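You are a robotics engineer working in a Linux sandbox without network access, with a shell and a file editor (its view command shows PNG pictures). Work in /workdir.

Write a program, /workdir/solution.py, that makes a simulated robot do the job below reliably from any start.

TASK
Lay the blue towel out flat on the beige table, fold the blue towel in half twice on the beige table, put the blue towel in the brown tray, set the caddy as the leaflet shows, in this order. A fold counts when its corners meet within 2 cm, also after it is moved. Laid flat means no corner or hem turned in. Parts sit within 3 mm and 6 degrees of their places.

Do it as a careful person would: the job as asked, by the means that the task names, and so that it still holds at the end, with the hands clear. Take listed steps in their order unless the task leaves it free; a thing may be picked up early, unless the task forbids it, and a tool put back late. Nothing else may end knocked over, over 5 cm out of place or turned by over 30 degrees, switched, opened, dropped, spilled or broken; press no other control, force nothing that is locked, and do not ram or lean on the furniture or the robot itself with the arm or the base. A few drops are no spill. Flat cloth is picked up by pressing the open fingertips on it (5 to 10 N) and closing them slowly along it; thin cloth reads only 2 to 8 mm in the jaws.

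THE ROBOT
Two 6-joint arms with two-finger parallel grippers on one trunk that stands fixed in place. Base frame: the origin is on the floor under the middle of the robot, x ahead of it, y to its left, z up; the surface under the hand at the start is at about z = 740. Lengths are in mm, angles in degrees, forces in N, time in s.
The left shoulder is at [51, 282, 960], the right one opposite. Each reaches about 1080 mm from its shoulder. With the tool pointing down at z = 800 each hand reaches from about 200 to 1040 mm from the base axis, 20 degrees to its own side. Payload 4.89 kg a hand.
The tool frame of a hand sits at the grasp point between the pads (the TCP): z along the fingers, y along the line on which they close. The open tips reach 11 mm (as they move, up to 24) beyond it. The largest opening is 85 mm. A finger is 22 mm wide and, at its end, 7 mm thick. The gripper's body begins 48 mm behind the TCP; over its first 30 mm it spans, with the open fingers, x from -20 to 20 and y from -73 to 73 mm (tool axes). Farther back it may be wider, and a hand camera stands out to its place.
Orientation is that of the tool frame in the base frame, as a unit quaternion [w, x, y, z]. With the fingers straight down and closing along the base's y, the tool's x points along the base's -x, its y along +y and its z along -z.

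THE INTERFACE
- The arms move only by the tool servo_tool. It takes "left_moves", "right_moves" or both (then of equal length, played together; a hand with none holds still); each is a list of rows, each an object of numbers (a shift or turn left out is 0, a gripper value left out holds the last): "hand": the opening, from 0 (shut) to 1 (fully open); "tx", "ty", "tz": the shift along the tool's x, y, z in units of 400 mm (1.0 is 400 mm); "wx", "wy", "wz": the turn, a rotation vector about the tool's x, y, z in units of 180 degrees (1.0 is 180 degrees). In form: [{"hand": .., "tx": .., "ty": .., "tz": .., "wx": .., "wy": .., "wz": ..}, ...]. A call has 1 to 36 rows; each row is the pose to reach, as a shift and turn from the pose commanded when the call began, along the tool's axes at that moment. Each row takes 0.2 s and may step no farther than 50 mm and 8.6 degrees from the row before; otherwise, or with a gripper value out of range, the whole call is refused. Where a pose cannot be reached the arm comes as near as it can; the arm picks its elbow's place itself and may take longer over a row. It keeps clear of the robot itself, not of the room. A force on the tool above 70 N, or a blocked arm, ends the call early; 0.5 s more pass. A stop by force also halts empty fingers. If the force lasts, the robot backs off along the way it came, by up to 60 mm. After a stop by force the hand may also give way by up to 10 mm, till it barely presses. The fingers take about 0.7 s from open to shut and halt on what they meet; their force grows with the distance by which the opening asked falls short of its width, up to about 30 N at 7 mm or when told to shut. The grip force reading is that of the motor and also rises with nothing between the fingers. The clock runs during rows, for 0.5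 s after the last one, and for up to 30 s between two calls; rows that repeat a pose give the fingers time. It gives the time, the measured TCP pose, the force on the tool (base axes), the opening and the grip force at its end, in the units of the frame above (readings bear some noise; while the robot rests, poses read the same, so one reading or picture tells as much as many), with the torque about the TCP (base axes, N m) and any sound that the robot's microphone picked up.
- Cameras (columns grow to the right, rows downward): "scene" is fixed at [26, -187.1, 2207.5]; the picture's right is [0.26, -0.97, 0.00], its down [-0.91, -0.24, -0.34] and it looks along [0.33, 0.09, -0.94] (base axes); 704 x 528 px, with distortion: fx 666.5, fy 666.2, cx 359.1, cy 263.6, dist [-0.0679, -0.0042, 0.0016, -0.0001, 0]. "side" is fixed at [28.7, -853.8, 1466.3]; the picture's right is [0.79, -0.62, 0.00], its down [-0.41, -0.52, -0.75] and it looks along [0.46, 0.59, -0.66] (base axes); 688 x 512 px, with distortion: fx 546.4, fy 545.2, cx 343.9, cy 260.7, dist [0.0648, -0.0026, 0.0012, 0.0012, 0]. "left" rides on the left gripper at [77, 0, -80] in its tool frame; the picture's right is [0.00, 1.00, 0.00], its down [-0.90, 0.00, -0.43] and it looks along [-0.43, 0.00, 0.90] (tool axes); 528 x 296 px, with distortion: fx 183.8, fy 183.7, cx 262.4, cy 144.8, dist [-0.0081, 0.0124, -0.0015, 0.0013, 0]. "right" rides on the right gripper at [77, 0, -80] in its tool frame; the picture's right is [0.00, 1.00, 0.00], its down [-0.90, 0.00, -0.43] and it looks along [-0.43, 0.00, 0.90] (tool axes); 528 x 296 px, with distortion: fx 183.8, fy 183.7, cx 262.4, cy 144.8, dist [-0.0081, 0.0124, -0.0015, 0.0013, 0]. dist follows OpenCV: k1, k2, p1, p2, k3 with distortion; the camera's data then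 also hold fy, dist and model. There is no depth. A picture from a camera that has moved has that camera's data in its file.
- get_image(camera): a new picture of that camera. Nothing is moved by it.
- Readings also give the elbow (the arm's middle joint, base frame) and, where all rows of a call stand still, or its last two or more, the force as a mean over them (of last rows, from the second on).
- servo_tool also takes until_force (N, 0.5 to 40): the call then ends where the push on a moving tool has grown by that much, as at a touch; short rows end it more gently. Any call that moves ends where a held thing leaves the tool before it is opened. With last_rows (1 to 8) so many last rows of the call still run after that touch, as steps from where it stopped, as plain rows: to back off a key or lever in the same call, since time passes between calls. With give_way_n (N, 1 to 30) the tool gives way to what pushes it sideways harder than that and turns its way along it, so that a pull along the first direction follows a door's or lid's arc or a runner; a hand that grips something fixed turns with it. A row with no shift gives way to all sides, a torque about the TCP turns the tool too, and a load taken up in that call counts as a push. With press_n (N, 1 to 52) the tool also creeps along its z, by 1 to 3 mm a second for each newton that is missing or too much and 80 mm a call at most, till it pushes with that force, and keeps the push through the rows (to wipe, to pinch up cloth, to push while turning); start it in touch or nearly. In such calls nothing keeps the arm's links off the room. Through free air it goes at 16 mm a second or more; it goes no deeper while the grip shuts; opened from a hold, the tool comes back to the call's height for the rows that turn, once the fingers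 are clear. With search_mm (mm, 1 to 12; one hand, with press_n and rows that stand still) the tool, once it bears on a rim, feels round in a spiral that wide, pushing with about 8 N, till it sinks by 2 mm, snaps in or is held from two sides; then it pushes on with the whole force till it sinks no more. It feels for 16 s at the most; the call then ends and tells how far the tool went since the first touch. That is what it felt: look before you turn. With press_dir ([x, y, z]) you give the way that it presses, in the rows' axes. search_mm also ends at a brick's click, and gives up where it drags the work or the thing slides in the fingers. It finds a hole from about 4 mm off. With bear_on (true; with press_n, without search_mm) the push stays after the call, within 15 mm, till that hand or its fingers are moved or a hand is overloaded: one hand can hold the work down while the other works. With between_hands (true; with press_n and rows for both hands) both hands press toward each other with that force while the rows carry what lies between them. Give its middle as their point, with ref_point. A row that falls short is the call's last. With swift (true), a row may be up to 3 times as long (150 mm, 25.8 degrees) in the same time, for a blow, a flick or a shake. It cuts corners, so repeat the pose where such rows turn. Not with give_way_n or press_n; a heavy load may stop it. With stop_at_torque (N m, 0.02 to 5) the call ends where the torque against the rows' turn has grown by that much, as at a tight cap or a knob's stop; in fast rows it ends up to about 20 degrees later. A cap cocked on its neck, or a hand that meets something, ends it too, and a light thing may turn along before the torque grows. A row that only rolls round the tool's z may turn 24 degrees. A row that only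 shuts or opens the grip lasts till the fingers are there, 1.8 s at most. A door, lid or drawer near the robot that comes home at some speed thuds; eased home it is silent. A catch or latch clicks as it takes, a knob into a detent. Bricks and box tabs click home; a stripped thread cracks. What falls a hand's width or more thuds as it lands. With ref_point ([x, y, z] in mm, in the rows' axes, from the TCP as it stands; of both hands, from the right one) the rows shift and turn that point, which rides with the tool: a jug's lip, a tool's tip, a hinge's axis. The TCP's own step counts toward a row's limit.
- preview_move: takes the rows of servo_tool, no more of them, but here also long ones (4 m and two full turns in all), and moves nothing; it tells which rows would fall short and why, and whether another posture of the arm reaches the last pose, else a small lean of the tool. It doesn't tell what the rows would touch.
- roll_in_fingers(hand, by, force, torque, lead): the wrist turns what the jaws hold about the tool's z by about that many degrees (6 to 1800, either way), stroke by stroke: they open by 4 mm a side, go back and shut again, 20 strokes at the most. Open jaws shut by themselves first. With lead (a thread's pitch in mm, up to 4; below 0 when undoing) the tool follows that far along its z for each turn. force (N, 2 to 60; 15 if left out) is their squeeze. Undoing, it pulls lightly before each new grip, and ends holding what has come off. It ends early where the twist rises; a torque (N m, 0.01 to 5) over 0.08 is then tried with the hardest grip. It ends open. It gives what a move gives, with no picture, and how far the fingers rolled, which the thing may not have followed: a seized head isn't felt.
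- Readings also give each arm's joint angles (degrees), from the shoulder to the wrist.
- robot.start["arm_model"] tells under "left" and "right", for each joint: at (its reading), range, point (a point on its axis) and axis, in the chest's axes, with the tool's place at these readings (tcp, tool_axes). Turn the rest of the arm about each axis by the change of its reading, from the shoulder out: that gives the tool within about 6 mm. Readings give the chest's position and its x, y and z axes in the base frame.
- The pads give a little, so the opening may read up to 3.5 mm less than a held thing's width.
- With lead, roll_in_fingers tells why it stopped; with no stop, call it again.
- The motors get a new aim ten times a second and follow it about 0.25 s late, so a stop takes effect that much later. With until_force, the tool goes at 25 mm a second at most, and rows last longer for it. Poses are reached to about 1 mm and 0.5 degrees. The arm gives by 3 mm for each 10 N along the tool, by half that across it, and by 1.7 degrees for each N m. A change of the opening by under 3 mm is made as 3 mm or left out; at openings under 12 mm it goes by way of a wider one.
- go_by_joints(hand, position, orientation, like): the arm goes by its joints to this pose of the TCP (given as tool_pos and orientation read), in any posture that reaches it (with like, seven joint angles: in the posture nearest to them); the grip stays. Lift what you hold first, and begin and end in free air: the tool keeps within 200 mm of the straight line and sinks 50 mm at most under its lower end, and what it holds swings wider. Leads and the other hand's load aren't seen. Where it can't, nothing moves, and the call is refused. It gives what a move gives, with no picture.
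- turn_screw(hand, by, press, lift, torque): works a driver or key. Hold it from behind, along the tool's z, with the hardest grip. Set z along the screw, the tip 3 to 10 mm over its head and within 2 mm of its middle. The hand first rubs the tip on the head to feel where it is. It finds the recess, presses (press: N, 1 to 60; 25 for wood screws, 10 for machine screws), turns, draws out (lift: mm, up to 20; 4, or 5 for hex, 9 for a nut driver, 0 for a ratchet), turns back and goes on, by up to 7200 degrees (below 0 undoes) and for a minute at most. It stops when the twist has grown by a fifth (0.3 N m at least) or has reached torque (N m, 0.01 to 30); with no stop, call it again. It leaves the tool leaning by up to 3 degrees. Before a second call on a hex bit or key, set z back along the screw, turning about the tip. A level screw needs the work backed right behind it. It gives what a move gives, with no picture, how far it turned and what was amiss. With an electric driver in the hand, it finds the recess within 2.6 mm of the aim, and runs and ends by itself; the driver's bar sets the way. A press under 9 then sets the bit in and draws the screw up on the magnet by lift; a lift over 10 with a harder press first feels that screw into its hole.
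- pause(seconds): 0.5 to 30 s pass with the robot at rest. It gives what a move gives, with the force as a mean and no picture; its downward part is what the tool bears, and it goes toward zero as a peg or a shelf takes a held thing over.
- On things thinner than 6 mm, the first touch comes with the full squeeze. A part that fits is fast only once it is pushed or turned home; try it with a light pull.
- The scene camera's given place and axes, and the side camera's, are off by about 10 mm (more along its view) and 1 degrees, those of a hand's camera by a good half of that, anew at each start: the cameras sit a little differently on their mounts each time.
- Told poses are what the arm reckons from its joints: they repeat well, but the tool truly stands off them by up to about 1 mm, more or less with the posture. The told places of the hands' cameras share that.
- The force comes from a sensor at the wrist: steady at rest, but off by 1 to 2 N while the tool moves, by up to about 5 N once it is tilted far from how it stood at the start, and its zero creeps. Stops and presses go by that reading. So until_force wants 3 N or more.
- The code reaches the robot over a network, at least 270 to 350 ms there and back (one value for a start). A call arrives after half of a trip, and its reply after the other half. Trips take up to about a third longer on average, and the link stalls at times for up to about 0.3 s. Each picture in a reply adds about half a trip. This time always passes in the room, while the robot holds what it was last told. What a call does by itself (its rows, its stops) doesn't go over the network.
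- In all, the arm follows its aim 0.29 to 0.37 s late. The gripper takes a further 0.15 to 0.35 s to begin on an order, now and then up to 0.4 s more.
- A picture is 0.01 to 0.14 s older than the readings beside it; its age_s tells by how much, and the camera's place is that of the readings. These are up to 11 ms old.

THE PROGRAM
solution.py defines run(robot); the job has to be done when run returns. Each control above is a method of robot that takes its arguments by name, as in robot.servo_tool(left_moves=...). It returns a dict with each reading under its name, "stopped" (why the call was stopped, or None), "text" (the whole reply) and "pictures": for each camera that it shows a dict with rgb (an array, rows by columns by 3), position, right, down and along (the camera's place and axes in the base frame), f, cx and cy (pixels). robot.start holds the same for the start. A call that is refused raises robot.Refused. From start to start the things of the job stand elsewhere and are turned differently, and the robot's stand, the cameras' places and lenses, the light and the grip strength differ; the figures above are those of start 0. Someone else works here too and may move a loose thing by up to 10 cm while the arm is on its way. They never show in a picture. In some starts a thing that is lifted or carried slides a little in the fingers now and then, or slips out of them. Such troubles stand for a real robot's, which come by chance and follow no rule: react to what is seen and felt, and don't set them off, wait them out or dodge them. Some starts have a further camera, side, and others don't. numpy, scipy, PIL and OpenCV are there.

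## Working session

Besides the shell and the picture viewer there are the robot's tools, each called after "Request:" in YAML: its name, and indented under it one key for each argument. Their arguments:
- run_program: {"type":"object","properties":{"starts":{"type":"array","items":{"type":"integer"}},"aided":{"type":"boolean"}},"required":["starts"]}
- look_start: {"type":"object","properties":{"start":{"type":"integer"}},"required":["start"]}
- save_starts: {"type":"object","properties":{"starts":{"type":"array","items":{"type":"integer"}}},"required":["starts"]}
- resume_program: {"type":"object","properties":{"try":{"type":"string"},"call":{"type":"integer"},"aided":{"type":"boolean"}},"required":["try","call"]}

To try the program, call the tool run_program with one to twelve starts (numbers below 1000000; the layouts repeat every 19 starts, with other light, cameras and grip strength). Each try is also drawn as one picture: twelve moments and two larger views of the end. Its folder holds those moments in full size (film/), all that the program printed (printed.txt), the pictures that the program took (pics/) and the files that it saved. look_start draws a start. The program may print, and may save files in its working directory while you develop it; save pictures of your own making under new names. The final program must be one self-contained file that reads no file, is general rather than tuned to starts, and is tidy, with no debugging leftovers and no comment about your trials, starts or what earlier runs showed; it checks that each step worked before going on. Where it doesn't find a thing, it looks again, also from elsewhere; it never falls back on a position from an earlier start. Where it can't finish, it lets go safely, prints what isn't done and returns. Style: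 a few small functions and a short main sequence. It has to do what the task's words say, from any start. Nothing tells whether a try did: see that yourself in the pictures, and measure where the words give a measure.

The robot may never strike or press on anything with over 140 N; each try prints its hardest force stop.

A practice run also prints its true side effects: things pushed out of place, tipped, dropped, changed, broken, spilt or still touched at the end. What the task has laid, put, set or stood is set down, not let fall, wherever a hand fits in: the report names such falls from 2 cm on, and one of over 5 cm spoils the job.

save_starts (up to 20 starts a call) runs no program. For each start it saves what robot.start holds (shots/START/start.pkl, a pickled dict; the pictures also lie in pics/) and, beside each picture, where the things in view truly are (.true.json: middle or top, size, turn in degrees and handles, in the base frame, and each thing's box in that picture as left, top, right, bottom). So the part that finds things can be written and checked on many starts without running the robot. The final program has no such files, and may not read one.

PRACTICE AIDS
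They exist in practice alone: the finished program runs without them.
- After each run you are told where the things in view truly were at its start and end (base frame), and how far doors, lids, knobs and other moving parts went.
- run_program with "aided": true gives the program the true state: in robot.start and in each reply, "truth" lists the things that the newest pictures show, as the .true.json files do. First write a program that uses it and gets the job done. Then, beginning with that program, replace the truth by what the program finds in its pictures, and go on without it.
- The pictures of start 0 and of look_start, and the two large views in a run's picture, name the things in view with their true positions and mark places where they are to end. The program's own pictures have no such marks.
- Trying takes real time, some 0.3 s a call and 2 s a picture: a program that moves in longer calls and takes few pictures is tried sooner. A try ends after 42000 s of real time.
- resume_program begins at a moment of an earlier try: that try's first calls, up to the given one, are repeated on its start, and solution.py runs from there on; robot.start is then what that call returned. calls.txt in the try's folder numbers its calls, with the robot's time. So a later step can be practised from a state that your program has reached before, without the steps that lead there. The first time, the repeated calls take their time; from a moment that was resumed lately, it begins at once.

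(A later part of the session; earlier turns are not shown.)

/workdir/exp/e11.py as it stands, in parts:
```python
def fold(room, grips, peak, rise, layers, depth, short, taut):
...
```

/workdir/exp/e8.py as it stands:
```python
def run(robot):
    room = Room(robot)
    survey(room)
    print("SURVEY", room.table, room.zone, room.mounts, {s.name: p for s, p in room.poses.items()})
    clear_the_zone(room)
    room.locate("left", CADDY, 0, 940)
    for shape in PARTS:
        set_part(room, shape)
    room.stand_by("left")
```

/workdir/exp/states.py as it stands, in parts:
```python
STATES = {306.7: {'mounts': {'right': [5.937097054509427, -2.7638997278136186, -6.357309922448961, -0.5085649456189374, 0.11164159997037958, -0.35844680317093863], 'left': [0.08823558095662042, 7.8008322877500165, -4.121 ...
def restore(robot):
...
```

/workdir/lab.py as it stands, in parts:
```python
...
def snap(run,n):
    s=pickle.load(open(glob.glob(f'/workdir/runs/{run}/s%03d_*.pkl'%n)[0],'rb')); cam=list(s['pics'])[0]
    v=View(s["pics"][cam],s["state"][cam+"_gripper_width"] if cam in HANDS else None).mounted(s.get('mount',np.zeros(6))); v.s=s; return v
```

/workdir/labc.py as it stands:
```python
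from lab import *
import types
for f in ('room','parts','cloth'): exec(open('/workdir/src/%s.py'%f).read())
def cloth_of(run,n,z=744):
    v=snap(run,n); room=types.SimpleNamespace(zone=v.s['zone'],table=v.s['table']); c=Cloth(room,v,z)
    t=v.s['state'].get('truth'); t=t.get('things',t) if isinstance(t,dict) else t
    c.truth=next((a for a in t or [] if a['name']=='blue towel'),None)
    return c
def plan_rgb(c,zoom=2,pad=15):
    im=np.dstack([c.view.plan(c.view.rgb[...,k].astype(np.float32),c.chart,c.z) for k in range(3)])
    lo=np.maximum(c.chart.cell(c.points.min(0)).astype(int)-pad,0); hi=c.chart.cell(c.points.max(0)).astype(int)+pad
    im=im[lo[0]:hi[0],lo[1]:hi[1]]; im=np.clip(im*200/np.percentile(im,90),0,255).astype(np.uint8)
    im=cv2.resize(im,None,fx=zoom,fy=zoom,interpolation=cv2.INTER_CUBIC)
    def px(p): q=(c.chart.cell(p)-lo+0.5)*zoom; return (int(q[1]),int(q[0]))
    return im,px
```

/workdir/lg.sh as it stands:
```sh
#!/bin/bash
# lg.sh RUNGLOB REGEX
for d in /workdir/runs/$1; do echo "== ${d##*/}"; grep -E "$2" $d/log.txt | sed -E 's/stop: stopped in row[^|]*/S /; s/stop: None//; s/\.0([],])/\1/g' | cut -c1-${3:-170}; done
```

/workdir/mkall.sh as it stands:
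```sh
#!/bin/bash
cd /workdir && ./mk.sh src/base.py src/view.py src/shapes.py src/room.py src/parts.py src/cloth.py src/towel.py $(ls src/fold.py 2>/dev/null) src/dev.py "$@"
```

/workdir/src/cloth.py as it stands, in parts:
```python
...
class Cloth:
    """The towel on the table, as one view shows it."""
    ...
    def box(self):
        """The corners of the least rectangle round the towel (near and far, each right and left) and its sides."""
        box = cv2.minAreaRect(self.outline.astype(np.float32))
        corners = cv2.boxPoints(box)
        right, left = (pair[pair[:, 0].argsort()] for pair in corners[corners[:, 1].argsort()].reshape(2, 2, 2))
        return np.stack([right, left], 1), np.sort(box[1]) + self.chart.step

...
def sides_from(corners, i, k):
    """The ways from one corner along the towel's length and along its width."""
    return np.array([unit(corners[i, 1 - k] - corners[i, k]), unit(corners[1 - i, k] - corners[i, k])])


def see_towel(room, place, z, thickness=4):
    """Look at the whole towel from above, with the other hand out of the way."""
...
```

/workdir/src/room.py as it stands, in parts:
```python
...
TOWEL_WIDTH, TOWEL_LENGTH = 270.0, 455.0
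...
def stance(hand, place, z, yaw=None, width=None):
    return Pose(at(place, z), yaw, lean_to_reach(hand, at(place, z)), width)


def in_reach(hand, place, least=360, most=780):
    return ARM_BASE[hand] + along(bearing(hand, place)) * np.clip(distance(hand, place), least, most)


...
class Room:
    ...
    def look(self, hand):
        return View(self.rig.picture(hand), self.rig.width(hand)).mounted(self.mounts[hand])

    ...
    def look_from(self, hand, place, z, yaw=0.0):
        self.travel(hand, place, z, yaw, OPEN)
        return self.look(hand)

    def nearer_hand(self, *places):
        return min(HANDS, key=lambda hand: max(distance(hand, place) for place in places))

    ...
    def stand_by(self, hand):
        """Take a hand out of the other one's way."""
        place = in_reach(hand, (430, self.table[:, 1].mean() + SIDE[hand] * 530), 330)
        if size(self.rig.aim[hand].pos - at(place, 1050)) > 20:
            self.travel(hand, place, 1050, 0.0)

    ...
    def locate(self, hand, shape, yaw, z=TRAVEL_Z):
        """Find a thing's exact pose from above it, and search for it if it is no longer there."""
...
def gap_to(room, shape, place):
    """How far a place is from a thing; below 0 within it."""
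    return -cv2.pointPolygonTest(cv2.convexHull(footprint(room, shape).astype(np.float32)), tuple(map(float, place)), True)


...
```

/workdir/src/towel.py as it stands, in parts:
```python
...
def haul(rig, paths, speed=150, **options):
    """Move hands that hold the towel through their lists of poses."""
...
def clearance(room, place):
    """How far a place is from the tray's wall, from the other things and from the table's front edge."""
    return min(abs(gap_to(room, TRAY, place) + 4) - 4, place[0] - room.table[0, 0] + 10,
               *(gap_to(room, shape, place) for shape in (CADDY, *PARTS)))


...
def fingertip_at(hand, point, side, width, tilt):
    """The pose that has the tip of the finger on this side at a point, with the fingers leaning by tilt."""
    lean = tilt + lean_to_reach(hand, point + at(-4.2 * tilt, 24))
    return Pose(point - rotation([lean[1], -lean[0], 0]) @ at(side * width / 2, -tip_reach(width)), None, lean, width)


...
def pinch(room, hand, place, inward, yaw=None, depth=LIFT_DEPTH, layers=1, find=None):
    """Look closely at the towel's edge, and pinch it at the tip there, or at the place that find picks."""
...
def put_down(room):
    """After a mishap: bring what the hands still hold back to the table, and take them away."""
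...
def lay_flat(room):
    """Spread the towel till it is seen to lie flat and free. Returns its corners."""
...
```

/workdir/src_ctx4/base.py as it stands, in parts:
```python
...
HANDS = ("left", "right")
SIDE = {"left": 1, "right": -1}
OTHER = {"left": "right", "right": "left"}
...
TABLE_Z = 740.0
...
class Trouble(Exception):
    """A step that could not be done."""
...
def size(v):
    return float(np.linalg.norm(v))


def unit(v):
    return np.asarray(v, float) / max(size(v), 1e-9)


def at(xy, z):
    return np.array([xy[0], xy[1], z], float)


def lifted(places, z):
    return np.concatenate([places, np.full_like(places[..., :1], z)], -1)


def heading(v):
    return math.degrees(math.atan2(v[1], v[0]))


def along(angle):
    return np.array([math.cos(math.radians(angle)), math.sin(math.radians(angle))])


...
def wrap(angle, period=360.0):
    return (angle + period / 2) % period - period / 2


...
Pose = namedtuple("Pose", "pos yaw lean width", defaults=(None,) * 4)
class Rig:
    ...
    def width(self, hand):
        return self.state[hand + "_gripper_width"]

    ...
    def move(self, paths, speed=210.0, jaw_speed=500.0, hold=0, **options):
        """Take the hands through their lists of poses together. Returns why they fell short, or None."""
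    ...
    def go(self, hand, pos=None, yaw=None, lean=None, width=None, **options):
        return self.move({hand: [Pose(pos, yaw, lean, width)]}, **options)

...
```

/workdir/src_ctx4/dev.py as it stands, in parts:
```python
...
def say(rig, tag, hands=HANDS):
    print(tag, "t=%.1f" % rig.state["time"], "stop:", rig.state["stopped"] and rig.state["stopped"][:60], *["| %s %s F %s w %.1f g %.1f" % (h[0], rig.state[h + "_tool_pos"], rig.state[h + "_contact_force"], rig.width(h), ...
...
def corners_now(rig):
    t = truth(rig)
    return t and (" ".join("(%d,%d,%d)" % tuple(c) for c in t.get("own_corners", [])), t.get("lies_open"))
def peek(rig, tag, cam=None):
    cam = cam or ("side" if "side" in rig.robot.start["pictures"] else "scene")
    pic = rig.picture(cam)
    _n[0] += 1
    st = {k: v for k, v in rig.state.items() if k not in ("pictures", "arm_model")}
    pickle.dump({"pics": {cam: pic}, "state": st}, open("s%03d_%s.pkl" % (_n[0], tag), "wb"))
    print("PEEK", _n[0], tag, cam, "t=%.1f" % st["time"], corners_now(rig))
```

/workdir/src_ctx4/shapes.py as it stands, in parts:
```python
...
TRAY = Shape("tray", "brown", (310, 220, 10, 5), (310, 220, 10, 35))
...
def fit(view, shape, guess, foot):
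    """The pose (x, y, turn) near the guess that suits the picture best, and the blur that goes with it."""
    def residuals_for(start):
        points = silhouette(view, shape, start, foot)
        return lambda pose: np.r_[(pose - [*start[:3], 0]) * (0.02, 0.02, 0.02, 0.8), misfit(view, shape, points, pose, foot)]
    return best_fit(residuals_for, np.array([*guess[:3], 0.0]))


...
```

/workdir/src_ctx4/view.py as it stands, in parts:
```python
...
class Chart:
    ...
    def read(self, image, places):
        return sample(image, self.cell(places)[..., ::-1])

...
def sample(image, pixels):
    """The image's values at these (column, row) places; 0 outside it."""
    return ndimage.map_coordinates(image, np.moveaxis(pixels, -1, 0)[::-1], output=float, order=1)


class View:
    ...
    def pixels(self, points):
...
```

View /workdir/v/a.png

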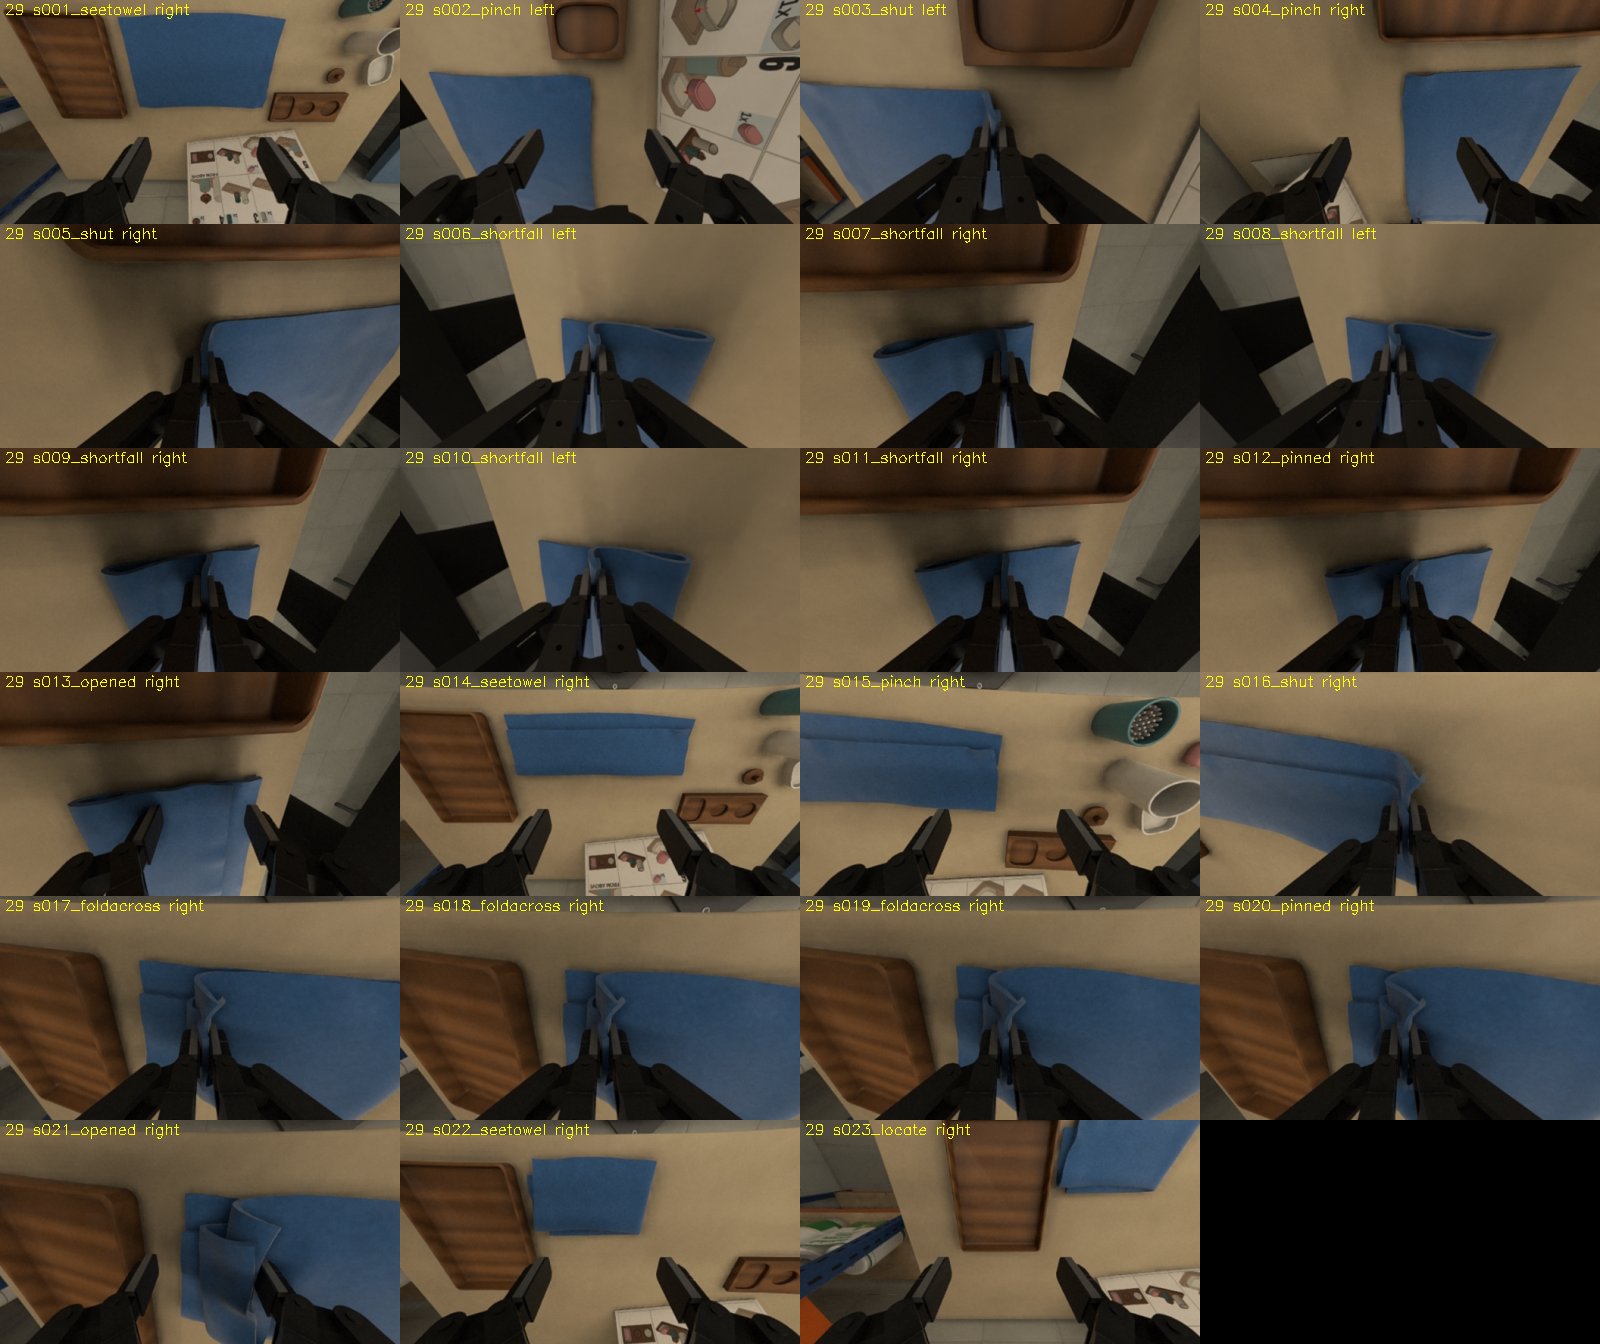

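```bash
cd /workdir && cp -r src src_ctx5 && cat > src/fold.py <<'EOF'


# ---------------------------------------------------------------- folding the towel

# By the number of layers: how far from the edge they are pinched, how far from their corner, and how far
# beyond the hinder finger they then unroll.
DEPTHS, SHIFTS, FLAPS = {1: 41.0, 2: 48.0, 4: 48.0}, {1: 28.0, 2: 45.0, 4: 58.0}, {1: 41.0, 2: 55.0}
# The second fold makes the inner layers creep out by twice this, so the first one lays its hem this far aside.
CREEP = 10.0
# From crease to edge, when the corners meet.
STRIP_WIDTH, PACKET_LENGTH = 135.0, 233.0
TRAY_FLOOR = TABLE_Z + 5
END = {"right": 0, "left": 1}


def pinch_edge(room, hand, corner, inward, aside, layers):
    """Pinch all layers of an edge, with the camera over their corner. Returns where the inner finger has pinned them."""
    shift, yaw = aside * SHIFTS[layers], heading(aside)
    edge = pinch(room, hand, corner + shift, inward, yaw, DEPTHS[layers], layers, lambda cloth: cloth.corner(corner, (inward, aside)) + shift)
    return edge + inward * DEPTHS[layers]


def leading(hand, place, z, way, width=0):
    """The pose that has the hinder fingertip over a place, with the fingers leaning the way that they go."""
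    return fingertip_at(hand, at(place, z), -way, width, way * 15)


def rising(hand, start, way, z, radius):
    """The poses that lift a pinched edge and start it on its way."""
    return [leading(hand, start + way * radius * run, z + radius * up, way) for run, up in ((0.15, 0.3), (0.5, 0.55), (1, 0.68))]


def landing(hand, end, way, z, radius):
    """The poses that bring a pinched edge down, on an arc about the crease."""
    arc = ((0.6, 0.7), (0.23, 0.64), (0.12, 0.47), (0.03, 0.26), (0, 0))
    return [leading(hand, end - way * radius * run, z + radius * up, way) for run, up in arc]


def lay_edges(rig, spots, z, width):
    """Pin the cloth at each hand's (place, way) with the hinder finger, open the other, and brush the edge over."""
    haul(rig, {hand: [leading(hand, place, z, way)] for hand, (place, way) in spots.items()}, speed=60, hold=1)
    peek(rig, "pinned", [*spots][-1])
    say(rig, "pinned", spots)
    rig.move({hand: [leading(hand, place, z, way, w) for w in np.linspace(max(rig.width(hand), 6) + 8, width, 7)]
              for hand, (place, way) in spots.items()}, hold=2)
    peek(rig, "opened", [*spots][-1])
    rig.move({hand: [Pose(rig.aim[hand].pos + at(way * run, up)) for run, up in ((0, 16), (30, 24), (35, 80))]
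              for hand, (_, way) in spots.items()}, speed=80)


def edge_beyond(view, place, way, band, z):
    """How far beyond a place the towel ends along a way, over a band that runs sideways from that place."""
    steps = np.arange(-50, 50, 0.5)
    lanes = place + steps[:, None, None] * way + np.linspace(0.2, 1, 15)[:, None] * band
    blue = sample(view.masks["blue"], view.pixels(lifted(lanes, z))) > 0.5
    edge = np.median(np.where(blue, steps[:, None], -99).max(0))
    if abs(edge) > 48:
        raise Trouble("the fold is not where it should be")
    return edge


def shortfall(edge_view, crease_view, corner, way, aside, length, layers):
    """By how much the held edge would fall short of the one under it: twice what the folded towel is too long."""
    edge = edge_beyond(edge_view, corner, way, aside * 35, TABLE_Z + 3 * layers)
    crease = edge_beyond(crease_view, corner - way * length, -way, aside * 35 * layers, TABLE_Z + 6 * layers)
    print("SHORT %d edge %.1f crease %.1f length %.1f" % (layers, edge, crease, length + edge + crease))
    return 2 * (edge + crease)


def is_oblong(cloth, width, length):
    """Whether the folded towel has the outline that it has when its corners meet."""
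    sides = cloth.box()[1]
    fill = cloth.spread * TOWEL_WIDTH * TOWEL_LENGTH / sides.prod()
    print("OBLONG?", sides, "%.3f" % fill, cloth.corners().reshape(4, 2).round().tolist())
    return np.all(np.abs(sides - (width, length)) < 35) and fill > 0.8


def fold_lengthwise(room, corners, toward):
    """Lay the far hem on the near one with both hands, a little toward one hand's side. Returns the strip's corners."""
    rig, radius, z = room.rig, TOWEL_WIDTH / 2 - FLAPS[1], TABLE_Z + 20
    paths, ends, ways, asides = {}, {}, {}, {}
    for hand in HANDS:
        aside, way = asides[hand], ways[hand] = sides_from(corners, 1, END[hand])
        paths[hand] = rising(hand, pinch_edge(room, hand, corners[1, END[hand]], way, aside, 1) - aside * 4, way, z, radius)
        ends[hand] = corners[0, END[hand]] + aside * (SHIFTS[1] - 2 - SIDE[hand] * SIDE[toward] * CREEP) - way * FLAPS[1]
    for again in (True, True, False):
        arcs = {hand: landing(hand, ends[hand], ways[hand], z, radius) for hand in HANDS}
        haul(rig, {hand: paths[hand] + arcs[hand] for hand in HANDS}, speed=120, hold=1)
        views = {hand: room.look(hand) for hand in HANDS}
        gaps = {hand: shortfall(views[hand], views[hand], corners[0, END[hand]], ways[hand], asides[hand], STRIP_WIDTH, 1) for hand in HANDS}
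        print("GAPS", {h: round(float(g)) for h, g in gaps.items()}, corners_now(rig))
        if not again or max(map(abs, gaps.values())) < 11:
            break
        paths = {hand: arcs[hand][-2:0:-1] for hand in HANDS}
        ends = {hand: ends[hand] + ways[hand] * np.clip(gaps[hand], -25, 25) for hand in HANDS}
    lay_edges(rig, {hand: (ends[hand], ways[hand]) for hand in HANDS}, TABLE_Z + 10, 68)
    strip = see_towel(room, (3 * corners[0] + corners[1]).mean(0) / 4, 1030, 7)
    if not is_oblong(strip, TOWEL_WIDTH / 2, TOWEL_LENGTH):
        raise Trouble("the first fold is askew")
    return strip.corners()


def fold_across(room, corners, hand):
    """Lay the strip's other end on the one on this hand's side, while the free hand watches the crease."""
    rig, radius, z = room.rig, TOWEL_LENGTH / 2 - FLAPS[2], TABLE_Z + 30
    way, aside = sides_from(corners, 0, END[OTHER[hand]])
    slide = -way * np.clip(65 - min(clearance(room, place) for place in corners[:, END[hand]]), 0, 45)
    room.stand_by(OTHER[hand])
    start = pinch_edge(room, hand, corners[0, END[OTHER[hand]]], way, aside, 2) + slide
    path = [leading(hand, start, TABLE_Z + 22, way), *rising(hand, start, way, z, radius)]
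    corner = corners[0, END[hand]] + slide
    end = corner + aside * SHIFTS[2] - way * (FLAPS[2] + CREEP)
    for again in (True, True, True, False):
        arc = landing(hand, end, way, z, radius)
        haul(rig, {hand: path + arc}, speed=120, hold=1)
        view = room.look(hand)
        corner = Cloth(room, view, TABLE_Z + 7).corner(corner, (-way, aside))
        watch = room.look_from(OTHER[hand], in_reach(OTHER[hand], corner + aside * 70 - way * (PACKET_LENGTH + 220), 300, 900), 1000)
        gap = way * shortfall(view, watch, corner, way, aside, PACKET_LENGTH, 2) + aside * ((corner - end) @ aside + SHIFTS[2])
        print("GOAL corner", corner, "end", end, "gap", gap, corners_now(rig))
        if not again or size(gap) < 8:
            break
        path, end = arc[-2:0:-1], end + np.clip(gap, -30, 30)
    lay_edges(rig, {hand: (end, way)}, TABLE_Z + 19, 75)
    packet = see_towel(room, corner + aside * TOWEL_WIDTH / 4 - way * TOWEL_LENGTH / 4, 960, 12)
    if not is_oblong(packet, TOWEL_WIDTH / 2, TOWEL_LENGTH / 2):
        raise Trouble("the second fold is askew")
    return packet.corners()


def put_in_tray(room, corners, open_end):
    """Lift the packet by its open end, and lay it lengthwise in the tray."""
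    rig, corner, (inward, aside) = room.rig, corners[0, open_end], sides_from(corners, 0, open_end)
    hand = room.nearer_hand(corner, room.poses[TRAY] + (100, 0, 0))
    room.stand_by(OTHER[hand])
    tray = room.locate(hand, TRAY, 0, 1020)
    way = along(wrap(tray[2], 180))
    turn = wrap(heading(-way) - heading(inward))
    start = pinch_edge(room, hand, corner, inward, aside, 4)
    lane, yaw = tray[:2] + along(heading(aside) + turn) * (SHIFTS[4] - STRIP_WIDTH / 2), rig.aim[hand].yaw + turn
    haul(rig, {hand: [*(stance(hand, start + inward * run, z) for run, z in ((10, 850), (60, 940), (120, 1010))),
                      stance(hand, lane - way * 120, 1010, yaw)]}, hold=2)
    peek(rig, "hung", hand)
    haul(rig, {hand: [stance(hand, lane + way * run, z) for run, z in ((-115, 955), (-80, 925), (25, 845))]}, speed=100)
    lay_edges(rig, {hand: (lane + way * (112 - DEPTHS[4]), way)}, TRAY_FLOOR + RELEASE, 78)
    packet = see_towel(room, tray[:2], 980, 17)
    room.poses[TRAY] = fit(packet.view, TRAY, tray, TABLE_Z)[:3]
    print("IN TRAY", room.poses[TRAY], max(gap_to(room, TRAY, place) for place in packet.outline))
    if not is_oblong(packet, TOWEL_WIDTH / 2, TOWEL_LENGTH / 2) or max(gap_to(room, TRAY, place) for place in packet.outline) > -7:
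        raise Trouble("the towel doesn't lie neatly in the tray")


def fold_and_stow(room, corners):
    hand = room.nearer_hand(*corners[0])
    strip = fold_lengthwise(room, corners, hand)
    put_in_tray(room, fold_across(room, strip, hand), END[hand])


def stow_towel(room):
    """Lay the towel flat, fold it twice and put it in the tray; if a step goes wrong, begin again."""
    for _ in range(ROUNDS):
        corners = lay_flat(room)
        try:
            return fold_and_stow(room, corners)
        except Trouble:
            put_down(room)
    raise Trouble("the towel could not be folded and put in the tray")
ROUNDS = 1
RELEASE = 32
EOF
cat > exp/r.py <<'EOF'


def run(robot):
    room, t = restore(robot)
    with contextlib.suppress(Trouble):
        corners = see_towel(room, room.zone, 1120).corners()
        print("CORNERS", corners.reshape(4, 2).round().tolist())
        fold_and_stow(room, corners)
EOF
cat > t.py <<'EOF'
from labc import *
exec(open('src/towel.py').read()); exec(open('src/fold.py').read())
corners=np.array([[370, -331], [372, 129], [644, -325], [648, 127]],float).reshape(2,2,2)
for n,h in ((6,'left'),(7,'right'),(8,'left'),(9,'right'),(10,'left'),(11,'right')):
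    v=snap('022_start29',n); aside,way=sides_from(corners,1,END[h])
    print(h,shortfall(v,v,corners[0,END[h]],way,aside,STRIP_WIDTH,1))
EOF
python3 t.py; grep -o "^STATES = {[0-9.]*" exp/states.py; python3 -c "
exec(open('exp/states.py').read().split('def restore')[0]); print({k:v['zone'] for k,v in STATES.items()})"
```

```text
SHORT 1 edge 0.0 crease -0.5 length 134.5
left -1.0
SHORT 1 edge -3.0 crease 6.0 length 138.0
right 6.0
SHORT 1 edge -2.5 crease 7.0 length 139.5
left 9.0
SHORT 1 edge -1.0 crease 11.0 length 145.0
right 20.0
SHORT 1 edge -2.0 crease 13.0 length 146.0
left 22.0
SHORT 1 edge 0.0 crease 27.5 length 162.5
right 55.0
STATES = {306.7
{306.7: [450.0, -203.66334112123064], 304.8: [500.0, 296.98435667995085], 373.6: [437.78836234458834, -302.5318688105243], 240.4: [500.0, -102.92530369121376], 391.4: [750.0, -153.2555726803205], 383.5: [450.0, -203.66334112123064], 319.1: [500.0, -102.92530369121376]}
```

```bash
cd /workdir && sed -i 's/STRIP_WIDTH, PACKET_LENGTH = 135.0, 233.0/STRIP_WIDTH, PACKET_LENGTH = 136.0, 233.0/' src/fold.py && ./mkall.sh exp/states.py exp/r.py
```

```text
1334 /workdir/solution.py
```

Request:
resume_program:
  try: "013_start23"
  call: 148
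  aided: true

```text
start 23: the program ran to its end; ended at 433 s after 69 calls; force stops 0; side effects: none; picture: runs/023_start23/film.png
truly, at the start (base frame, mm): blue towel middle [581.0, 265.0, 761.0], its own corners [[536.0, 234.0, 743.0], [657.0, 224.0, 743.0], [618.0, 439.0, 744.0], [477.0, 231.0, 759.0]], 30% lying open; beige table top [678.0, 300.0, 740.0], turned -90.0 degrees; brown tray top [518.0, -80.0, 745.0], turned -90.0 degrees; tooth mug middle [533.0, 773.0, 784.0], turned 172.0 degrees; bud jar middle [510.0, 664.0, 775.0], turned -164.0 degrees; jar lid middle [407.0, 509.0, 754.0], turned -88.0 degrees; guest soap dish middle [388.0, 605.0, 751.0], turned -89.0 degrees; pink guest soap middle [431.0, 784.0, 752.0], turned 49.0 degrees; towel tray middle [518.0, -80.0, 757.0], turned -90.0 degrees
truly, at the end (base frame, mm): blue towel middle [420.0, 428.0, 754.0], its own corners [[377.0, 539.0, 743.0], [368.0, 547.0, 746.0], [360.0, 548.0, 749.0], [373.0, 519.0, 777.0]], 28% lying open; beige table top [678.0, 300.0, 740.0], turned -90.0 degrees; brown tray top [518.0, -80.0, 745.0], turned -90.0 degrees; tooth mug middle [533.0, 773.0, 784.0], turned 172.0 degrees; bud jar middle [476.0, 878.0, 775.0], turned -164.0 degrees; jar lid middle [500.0, 658.0, 754.0], turned -88.0 degrees; guest soap dish middle [390.0, 652.0, 751.0], turned -88.0 degrees; pink guest soap middle [423.0, 798.0, 752.0], turned 60.0 degrees; towel tray middle [518.0, -80.0, 757.0], turned -90.0 degrees; basin caddy middle [638.0, 665.0, 749.0], turned -90.0 degrees
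```

```bash
cd /workdir; ./lg.sh 023_start23 "." 200 | head -70; python3 show.py 023_start23 left,right,side,scene - 4 400
```

```text
== 023_start23
LOOK 1 seetowel left t=308.4 ('(375,537,744) (642,517,757) (630,82,743) (367,81,743)', 0.98)
CORNERS [[363, 79], [372, 535], [638, 81], [645, 527]]
LOOK 2 pinch left t=312.8
touch 0.2 t=317.5 S | l [633.6, 494, 761.8] F [-0.7, 0.2, 2.5] w 54.4 g 0.8
shut t=321.5  | l [616, 494.3, 777.6] F [0, 0, -0.2] w 4.8 g 26.9
PEEK 3 shut left t=321.5 ('(378,538,744) (617,505,781) (630,82,743) (367,82,743)', 0.96)
LOOK 4 pinch right t=325.8
touch 0.9 t=330.4 S | r [623.2, 110.6, 762.5] F [0.5, 0.1, 2.1] w 54.4 g 0.7
shut t=335.3  | r [605.3, 110.2, 776.6] F [0.5, 0.1, 0.3] w 4.8 g 16.3
PEEK 5 shut right t=335.3 ('(377,537,744) (617,506,781) (609,81,759) (373,81,743)', 0.94)
LOOK 6 foldlengthwise left t=340.0
LOOK 7 foldlengthwise right t=340.0
SHORT 1 edge 3.0 crease -0.5 length 138.5
SHORT 1 edge -2.0 crease -8.5 length 125.5
GAPS {'left': 5, 'right': -21} ('(371,537,745) (419,528,786) (414,88,766) (371,81,743)', 0.47)
LOOK 8 foldlengthwise left t=344.8
LOOK 9 foldlengthwise right t=344.8
SHORT 1 edge 3.0 crease 0.0 length 139.0
SHORT 1 edge 3.0 crease -13.0 length 126.0
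GAPS {'left': 6, 'right': -20} ('(370,537,745) (416,528,786) (437,88,764) (367,83,743)', 0.48)
LOOK 10 foldlengthwise left t=349.7
LOOK 11 foldlengthwise right t=349.7
SHORT 1 edge 3.5 crease -3.5 length 136.0
SHORT 1 edge 3.5 crease -12.0 length 127.5
GAPS {'left': 0, 'right': -17} ('(370,537,745) (410,528,787) (455,88,764) (367,83,743)', 0.48)
PEEK 12 pinned right t=352.2 ('(375,538,746) (410,529,777) (455,88,755) (367,83,743)', 0.48)
pinned t=352.2  | l [408.6, 517.7, 774.2] F [-0.4, -5.8, 3.7] w 4.8 g 27.0 | r [451.8, 116.4, 774] F [0.9, 5.5, 3] w 4.8 g 16.4
PEEK 13 opened right t=355.4 ('(374,538,743) (364,542,746) (381,145,806) (362,85,743)', 0.49)
LOOK 14 seetowel left t=366.6 ('(374,538,743) (364,542,746) (335,99,750) (361,85,743)', 0.51)
OBLONG? [149.1 480.2] 0.904 [[337, 87], [365, 549], [481, 73], [506, 548]]
LOOK 15 pinch left t=369.8
touch 0.1 t=374.5 S | l [380, 98.3, 761.9] F [-0.6, 0.4, 2.7] w 61.6 g 0.5
shut t=378.9  | l [380.7, 115.9, 779] F [-0.6, 0.2, -0.7] w 7.2 g 18.5
PEEK 16 shut left t=378.9 ('(374,533,743) (364,538,746) (346,117,794) (367,121,757)', 0.49)
LOOK 17 foldacross left t=385.6
LOOK 18 foldacross right t=389.2
SHORT 2 edge 1.5 crease -12.5 length 222.0
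GOAL corner [366.8 545.2] end [405.1 470. ] gap [ -1.5 -21.9] ('(374,534,743) (365,539,745) (370,466,810) (391,469,773)', 0.25)
LOOK 19 foldacross left t=394.7
LOOK 20 foldacross right t=396.8
SHORT 2 edge 1.5 crease 1.0 length 235.5
GOAL corner [366.9 545.4] end [403.5 448. ] gap [-0.3  5.1] ('(374,533,743) (364,539,745) (368,440,807) (390,447,771)', 0.27)
PEEK 21 pinned left t=398.7 ('(376,535,743) (367,541,745) (368,436,794) (390,447,761)', 0.27)
pinned t=398.7  | l [403.2, 442.1, 783.8] F [-1.2, -2, 8.6] w 6.8 g 18.3
PEEK 22 opened left t=401.9 ('(377,539,743) (367,545,745) (346,452,781) (390,450,763)', 0.28)
LOOK 23 seetowel left t=409.8 ('(377,539,743) (368,547,746) (360,548,749) (373,519,777)', 0.28)
OBLONG? [154.6 238.2] 0.927 [[347, 315], [359, 550], [488, 308], [507, 537]]
LOOK 24 locate left t=414.2
LOOK 25 search left t=419.6
LOOK 26 search left t=422.5
LOOK 27 search left t=426.0
LOOK 28 search left t=428.8
LOOK 29 search left t=432.2
TROUBLE the tray is not to be found
```

View /workdir/v/a.png

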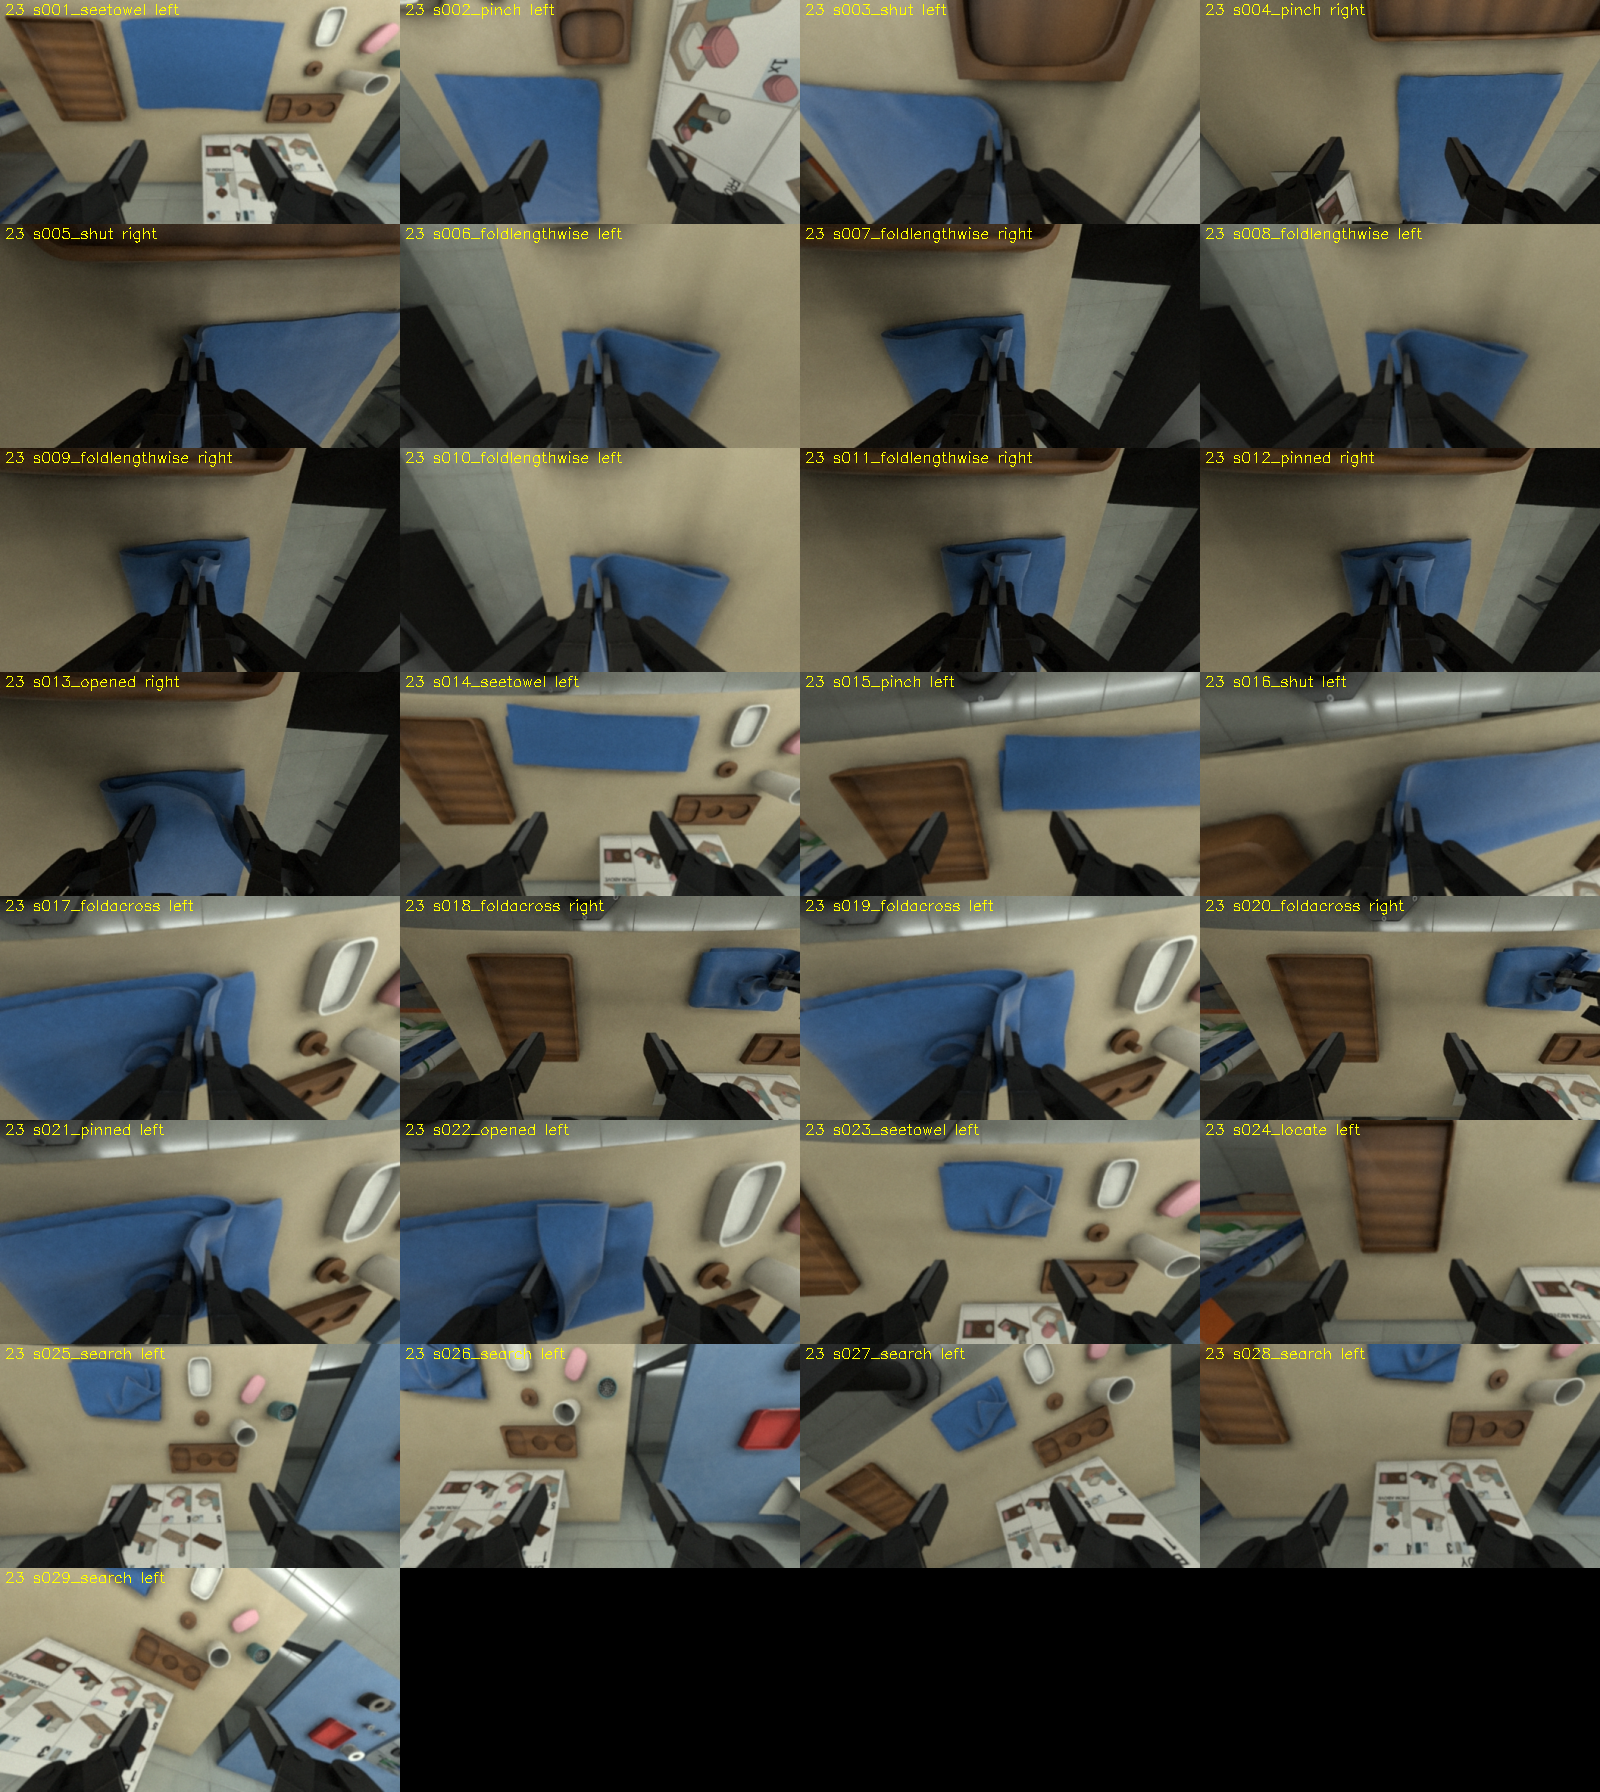

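```bash
cd /workdir && python3 - <<'EOF'
s=open('src/fold.py').read()
a=s.index('def leading('); b=s.index('def lay_edges(')
s=s[:a]+'''def leading(hand, place, z, way, width=0, lean=15):
    """The pose that has the hinder fingertip over a place, with the fingers leaning the way that they go."""
    return fingertip_at(hand, at(place, z), -way, width, way * lean)


def swing(hand, start, end, z, lean=15):
    """The poses that carry a pinched edge over a peak, where the cloth hangs straight down to its crease."""
    peak = TABLE_Z + size(end - start) / 2 + PEAK
    return [leading(hand, start + (end - start) * run, z + (peak - z) * up, unit(end - start), 0, 15 + (lean - 15) * run)
            for run, up in ((0.25, 0.5), (0.5, 1), (0.78, 0.55), (1, 0))]
PEAK = 5


'''+s[b:]
a=s.index('def fold_lengthwise('); b=s.index('def put_in_tray(')
s=s[:a]+'''def fold_lengthwise(room, corners, toward):
    """Lay the far hem on the near one with both hands, a little toward one hand's side. Returns the strip's corners."""
    rig, back, starts, ends, ways, asides = room.rig, dict.fromkeys(HANDS, []), {}, {}, {}, {}
    for hand in HANDS:
        aside, way = asides[hand], ways[hand] = sides_from(corners, 1, END[hand])
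        starts[hand] = pinch_edge(room, hand, corners[1, END[hand]], way, aside, 1)
        ends[hand] = corners[0, END[hand]] + aside * (SHIFTS[1] - SIDE[hand] * SIDE[toward] * CREEP) - way * FLAPS[1]
    for again in (True, True, True, False):
        paths = {hand: swing(hand, starts[hand], ends[hand], TABLE_Z + 20) for hand in HANDS}
        haul(rig, {hand: back[hand] + paths[hand] for hand in HANDS}, speed=120, hold=1)
        say(rig, "hover")
        views = {hand: room.look(hand) for hand in HANDS}
        gaps = {hand: shortfall(views[hand], views[hand], corners[0, END[hand]], ways[hand], asides[hand], STRIP_WIDTH, 1) for hand in HANDS}
        print("GAPS", {h: round(float(g)) for h, g in gaps.items()}, corners_now(rig))
        if not again or max(map(abs, gaps.values())) < 7:
            break
        back = {hand: paths[hand][2:0:-1] for hand in HANDS}
        ends = {hand: ends[hand] + ways[hand] * np.clip(gaps[hand], -30, 30) for hand in HANDS}
    lay_edges(rig, {hand: (ends[hand], ways[hand]) for hand in HANDS}, TABLE_Z + 10, 68)
    strip = see_towel(room, (3 * corners[0] + corners[1]).mean(0) / 4, 1030, 7)
    if not is_oblong(strip, TOWEL_WIDTH / 2, TOWEL_LENGTH):
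        raise Trouble("the first fold is askew")
    return strip.corners()


def slide_out(rig, hand, place, z, way, lean):
    haul(rig, {hand: [leading(hand, place, z, way, 0, lean)]}, speed=60, hold=1)
    peek(rig, "pinned", hand)
    say(rig, "pinned", [hand])
    rig.move({hand: [fingertip_at(hand, at(place + way * 3, z - 2), way, w, way * lean) for w in np.linspace(16, 45, 4)]}, hold=2)
    peek(rig, "opened", hand)
    rig.move({hand: [Pose(rig.aim[hand].pos + at(way * run, up)) for run, up in ((40, 35), (50, 90))]}, speed=60)


def fold_across(room, corners, hand):
    """Lay the strip's other end on the one on this hand's side, while the free hand watches the crease."""
    rig, z = room.rig, TABLE_Z + 32
    way, aside = sides_from(corners, 0, END[OTHER[hand]])
    slide = -way * np.clip(65 - min(clearance(room, place) for place in corners[:, END[hand]]), 0, 45)
    room.stand_by(OTHER[hand])
    start = pinch_edge(room, hand, corners[0, END[OTHER[hand]]], way, aside, 2) + slide
    back = [leading(hand, start, TABLE_Z + 22, way)]
    corner = corners[0, END[hand]] + slide
    end = corner + aside * SHIFTS[2] - way * (FLAPS[2] + CREEP)
    for again, lean in ((2, -35), (2, 15), (1, -35), (1, -35), (0, -35)):
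        path = swing(hand, start, end, z, lean)
        haul(rig, {hand: back + path}, speed=120, hold=1)
        view = room.look(hand)
        corner = Cloth(room, view, TABLE_Z + 7).corner(corner, (-way, aside))
        watch = room.look_from(OTHER[hand], in_reach(OTHER[hand], corner + aside * 70 - way * (PACKET_LENGTH + 270), 300, 900), 1000)
        gap = way * shortfall(view, watch, corner, way, aside, PACKET_LENGTH, 2) + aside * ((corner - end) @ aside + SHIFTS[2])
        print("GOAL corner", corner, "end", end, "gap", gap, corners_now(rig))
        if not again or again == 1 and size(gap) < 7:
            break
        back, end = path[2:0:-1], end + np.clip(gap, -30, 30)
        if again == 2:
            room.stand_by(OTHER[hand])
            back = path[2::-1]
    slide_out(rig, hand, end, TABLE_Z + 24, way, lean)
    packet = see_towel(room, corner + aside * TOWEL_WIDTH / 4 - way * TOWEL_LENGTH / 4, 960, 12)
    if not is_oblong(packet, TOWEL_WIDTH / 2, TOWEL_LENGTH / 2):
        raise Trouble("the second fold is askew")
    return packet.corners()


'''+s[b:]
s=s.replace('''    room.stand_by(OTHER[hand])
    tray = room.locate(hand, TRAY, 0, 1020)
''','''    room.stand_by("left")
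    tray = room.locate("right", TRAY, 0, 1100)
    room.stand_by(OTHER[hand])
''')
open('src/fold.py','w').write(s)
EOF
./mkall.sh exp/states.py exp/r.py
```

```text
1344 /workdir/solution.py
```

Request:
resume_program:
  try: "013_start23"
  call: 148
  aided: true

```text
start 23: the program ran to its end; ended at 363 s after 31 calls; force stops 0; side effects: none; picture: runs/024_start23/film.png
truly, at the start (base frame, mm): blue towel middle [581.0, 265.0, 761.0], its own corners [[536.0, 234.0, 743.0], [657.0, 224.0, 743.0], [618.0, 439.0, 744.0], [477.0, 231.0, 759.0]], 30% lying open; beige table top [678.0, 300.0, 740.0], turned -90.0 degrees; brown tray top [518.0, -80.0, 745.0], turned -90.0 degrees; tooth mug middle [533.0, 773.0, 784.0], turned 172.0 degrees; bud jar middle [510.0, 664.0, 775.0], turned -164.0 degrees; jar lid middle [407.0, 509.0, 754.0], turned -88.0 degrees; guest soap dish middle [388.0, 605.0, 751.0], turned -89.0 degrees; pink guest soap middle [431.0, 784.0, 752.0], turned 49.0 degrees; towel tray middle [518.0, -80.0, 757.0], turned -90.0 degrees
truly, at the end (base frame, mm): blue towel middle [388.0, 315.0, 745.0], its own corners [[367.0, 536.0, 743.0], [304.0, 545.0, 732.0], [293.0, 98.0, 712.0], [371.0, 82.0, 743.0]], 62% lying open; beige table top [678.0, 300.0, 740.0], turned -90.0 degrees; brown tray top [518.0, -80.0, 745.0], turned -90.0 degrees; tooth mug middle [533.0, 773.0, 784.0], turned 172.0 degrees; bud jar middle [476.0, 878.0, 775.0], turned -164.0 degrees; jar lid middle [500.0, 658.0, 754.0], turned -88.0 degrees; guest soap dish middle [390.0, 652.0, 751.0], turned -88.0 degrees; pink guest soap middle [423.0, 798.0, 752.0], turned 60.0 degrees; towel tray middle [518.0, -80.0, 757.0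], turned -90.0 degrees
```

```bash
cd /workdir; ./lg.sh 024_start23 "SHORT|GAPS|GOAL|PEEK|seetowel|OBLONG|TROUBLE|WHY|^shut|^hover|^pinned|IN TRAY" 200 | head -70; python3 show.py 024_start23 left,right,side,scene foldlengthwise,opened,seetowel,foldacross,hung 4 400
```

```text
== 024_start23
LOOK 1 seetowel left t=308.4 ('(375,537,744) (642,517,757) (630,82,743) (367,81,743)', 0.98)
shut t=321.9  | l [615.1, 494.1, 777.2] F [-0.6, 0.1, 0.2] w 4.8 g 26.9
PEEK 3 shut left t=321.9 ('(381,538,744) (616,507,780) (630,82,743) (366,83,743)', 0.96)
shut t=335.7  | r [605.3, 110.4, 776.9] F [0.4, -0.4, 0] w 4.4 g 26.9
PEEK 5 shut right t=335.7 ('(378,537,744) (616,507,780) (604,80,759) (374,81,743)', 0.93)
hover t=339.8  | l [419.2, 514.6, 783.2] F [0.2, -2.4, 0.7] w 4.8 g 27.2 | r [411.3, 117, 783.5] F [0.6, 2, 1.2] w 4.4 g 26.8
SHORT 1 edge 1.5 crease 2.0 length 139.5
SHORT 1 edge -4.0 crease 11.5 length 143.5
GAPS {'left': 7, 'right': 15} ('(372,537,744) (420,528,786) (410,87,765) (373,82,743)', 0.52)
hover t=345.6  | l [411.8, 515.9, 782.4] F [0.2, -2.7, 0.6] w 4.8 g 26.6 | r [396, 117.4, 782.7] F [1.5, 2.9, 1.2] w 4.4 g 26.1
SHORT 1 edge 5.0 crease -4.0 length 137.0
SHORT 1 edge -3.0 crease 0.0 length 133.0
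GAPS {'left': 2, 'right': -6} ('(368,537,744) (413,529,785) (395,87,765) (371,82,743)', 0.5)
PEEK 10 pinned right t=348.2 ('(369,538,745) (414,529,776) (395,87,757) (372,82,743)', 0.49)
pinned t=348.2  | l [412.5, 516.5, 773.6] F [-0.8, -2.9, 3.9] w 4.4 g 26.4 | r [396.6, 118.1, 774.2] F [-0.2, 2.6, 4.3] w 4.4 g 26.6
PEEK 11 opened right t=351.5 ('(368,536,743) (370,542,746) (353,90,757) (371,80,743)', 0.51)
LOOK 12 seetowel left t=362.7 ('(367,536,743) (304,545,732) (293,98,712) (371,82,743)', 0.62)
OBLONG? [173.3 472.1] 0.941 [[300, 95], [298, 546], [458, 77], [469, 545]]
TROUBLE the first fold is askew
```

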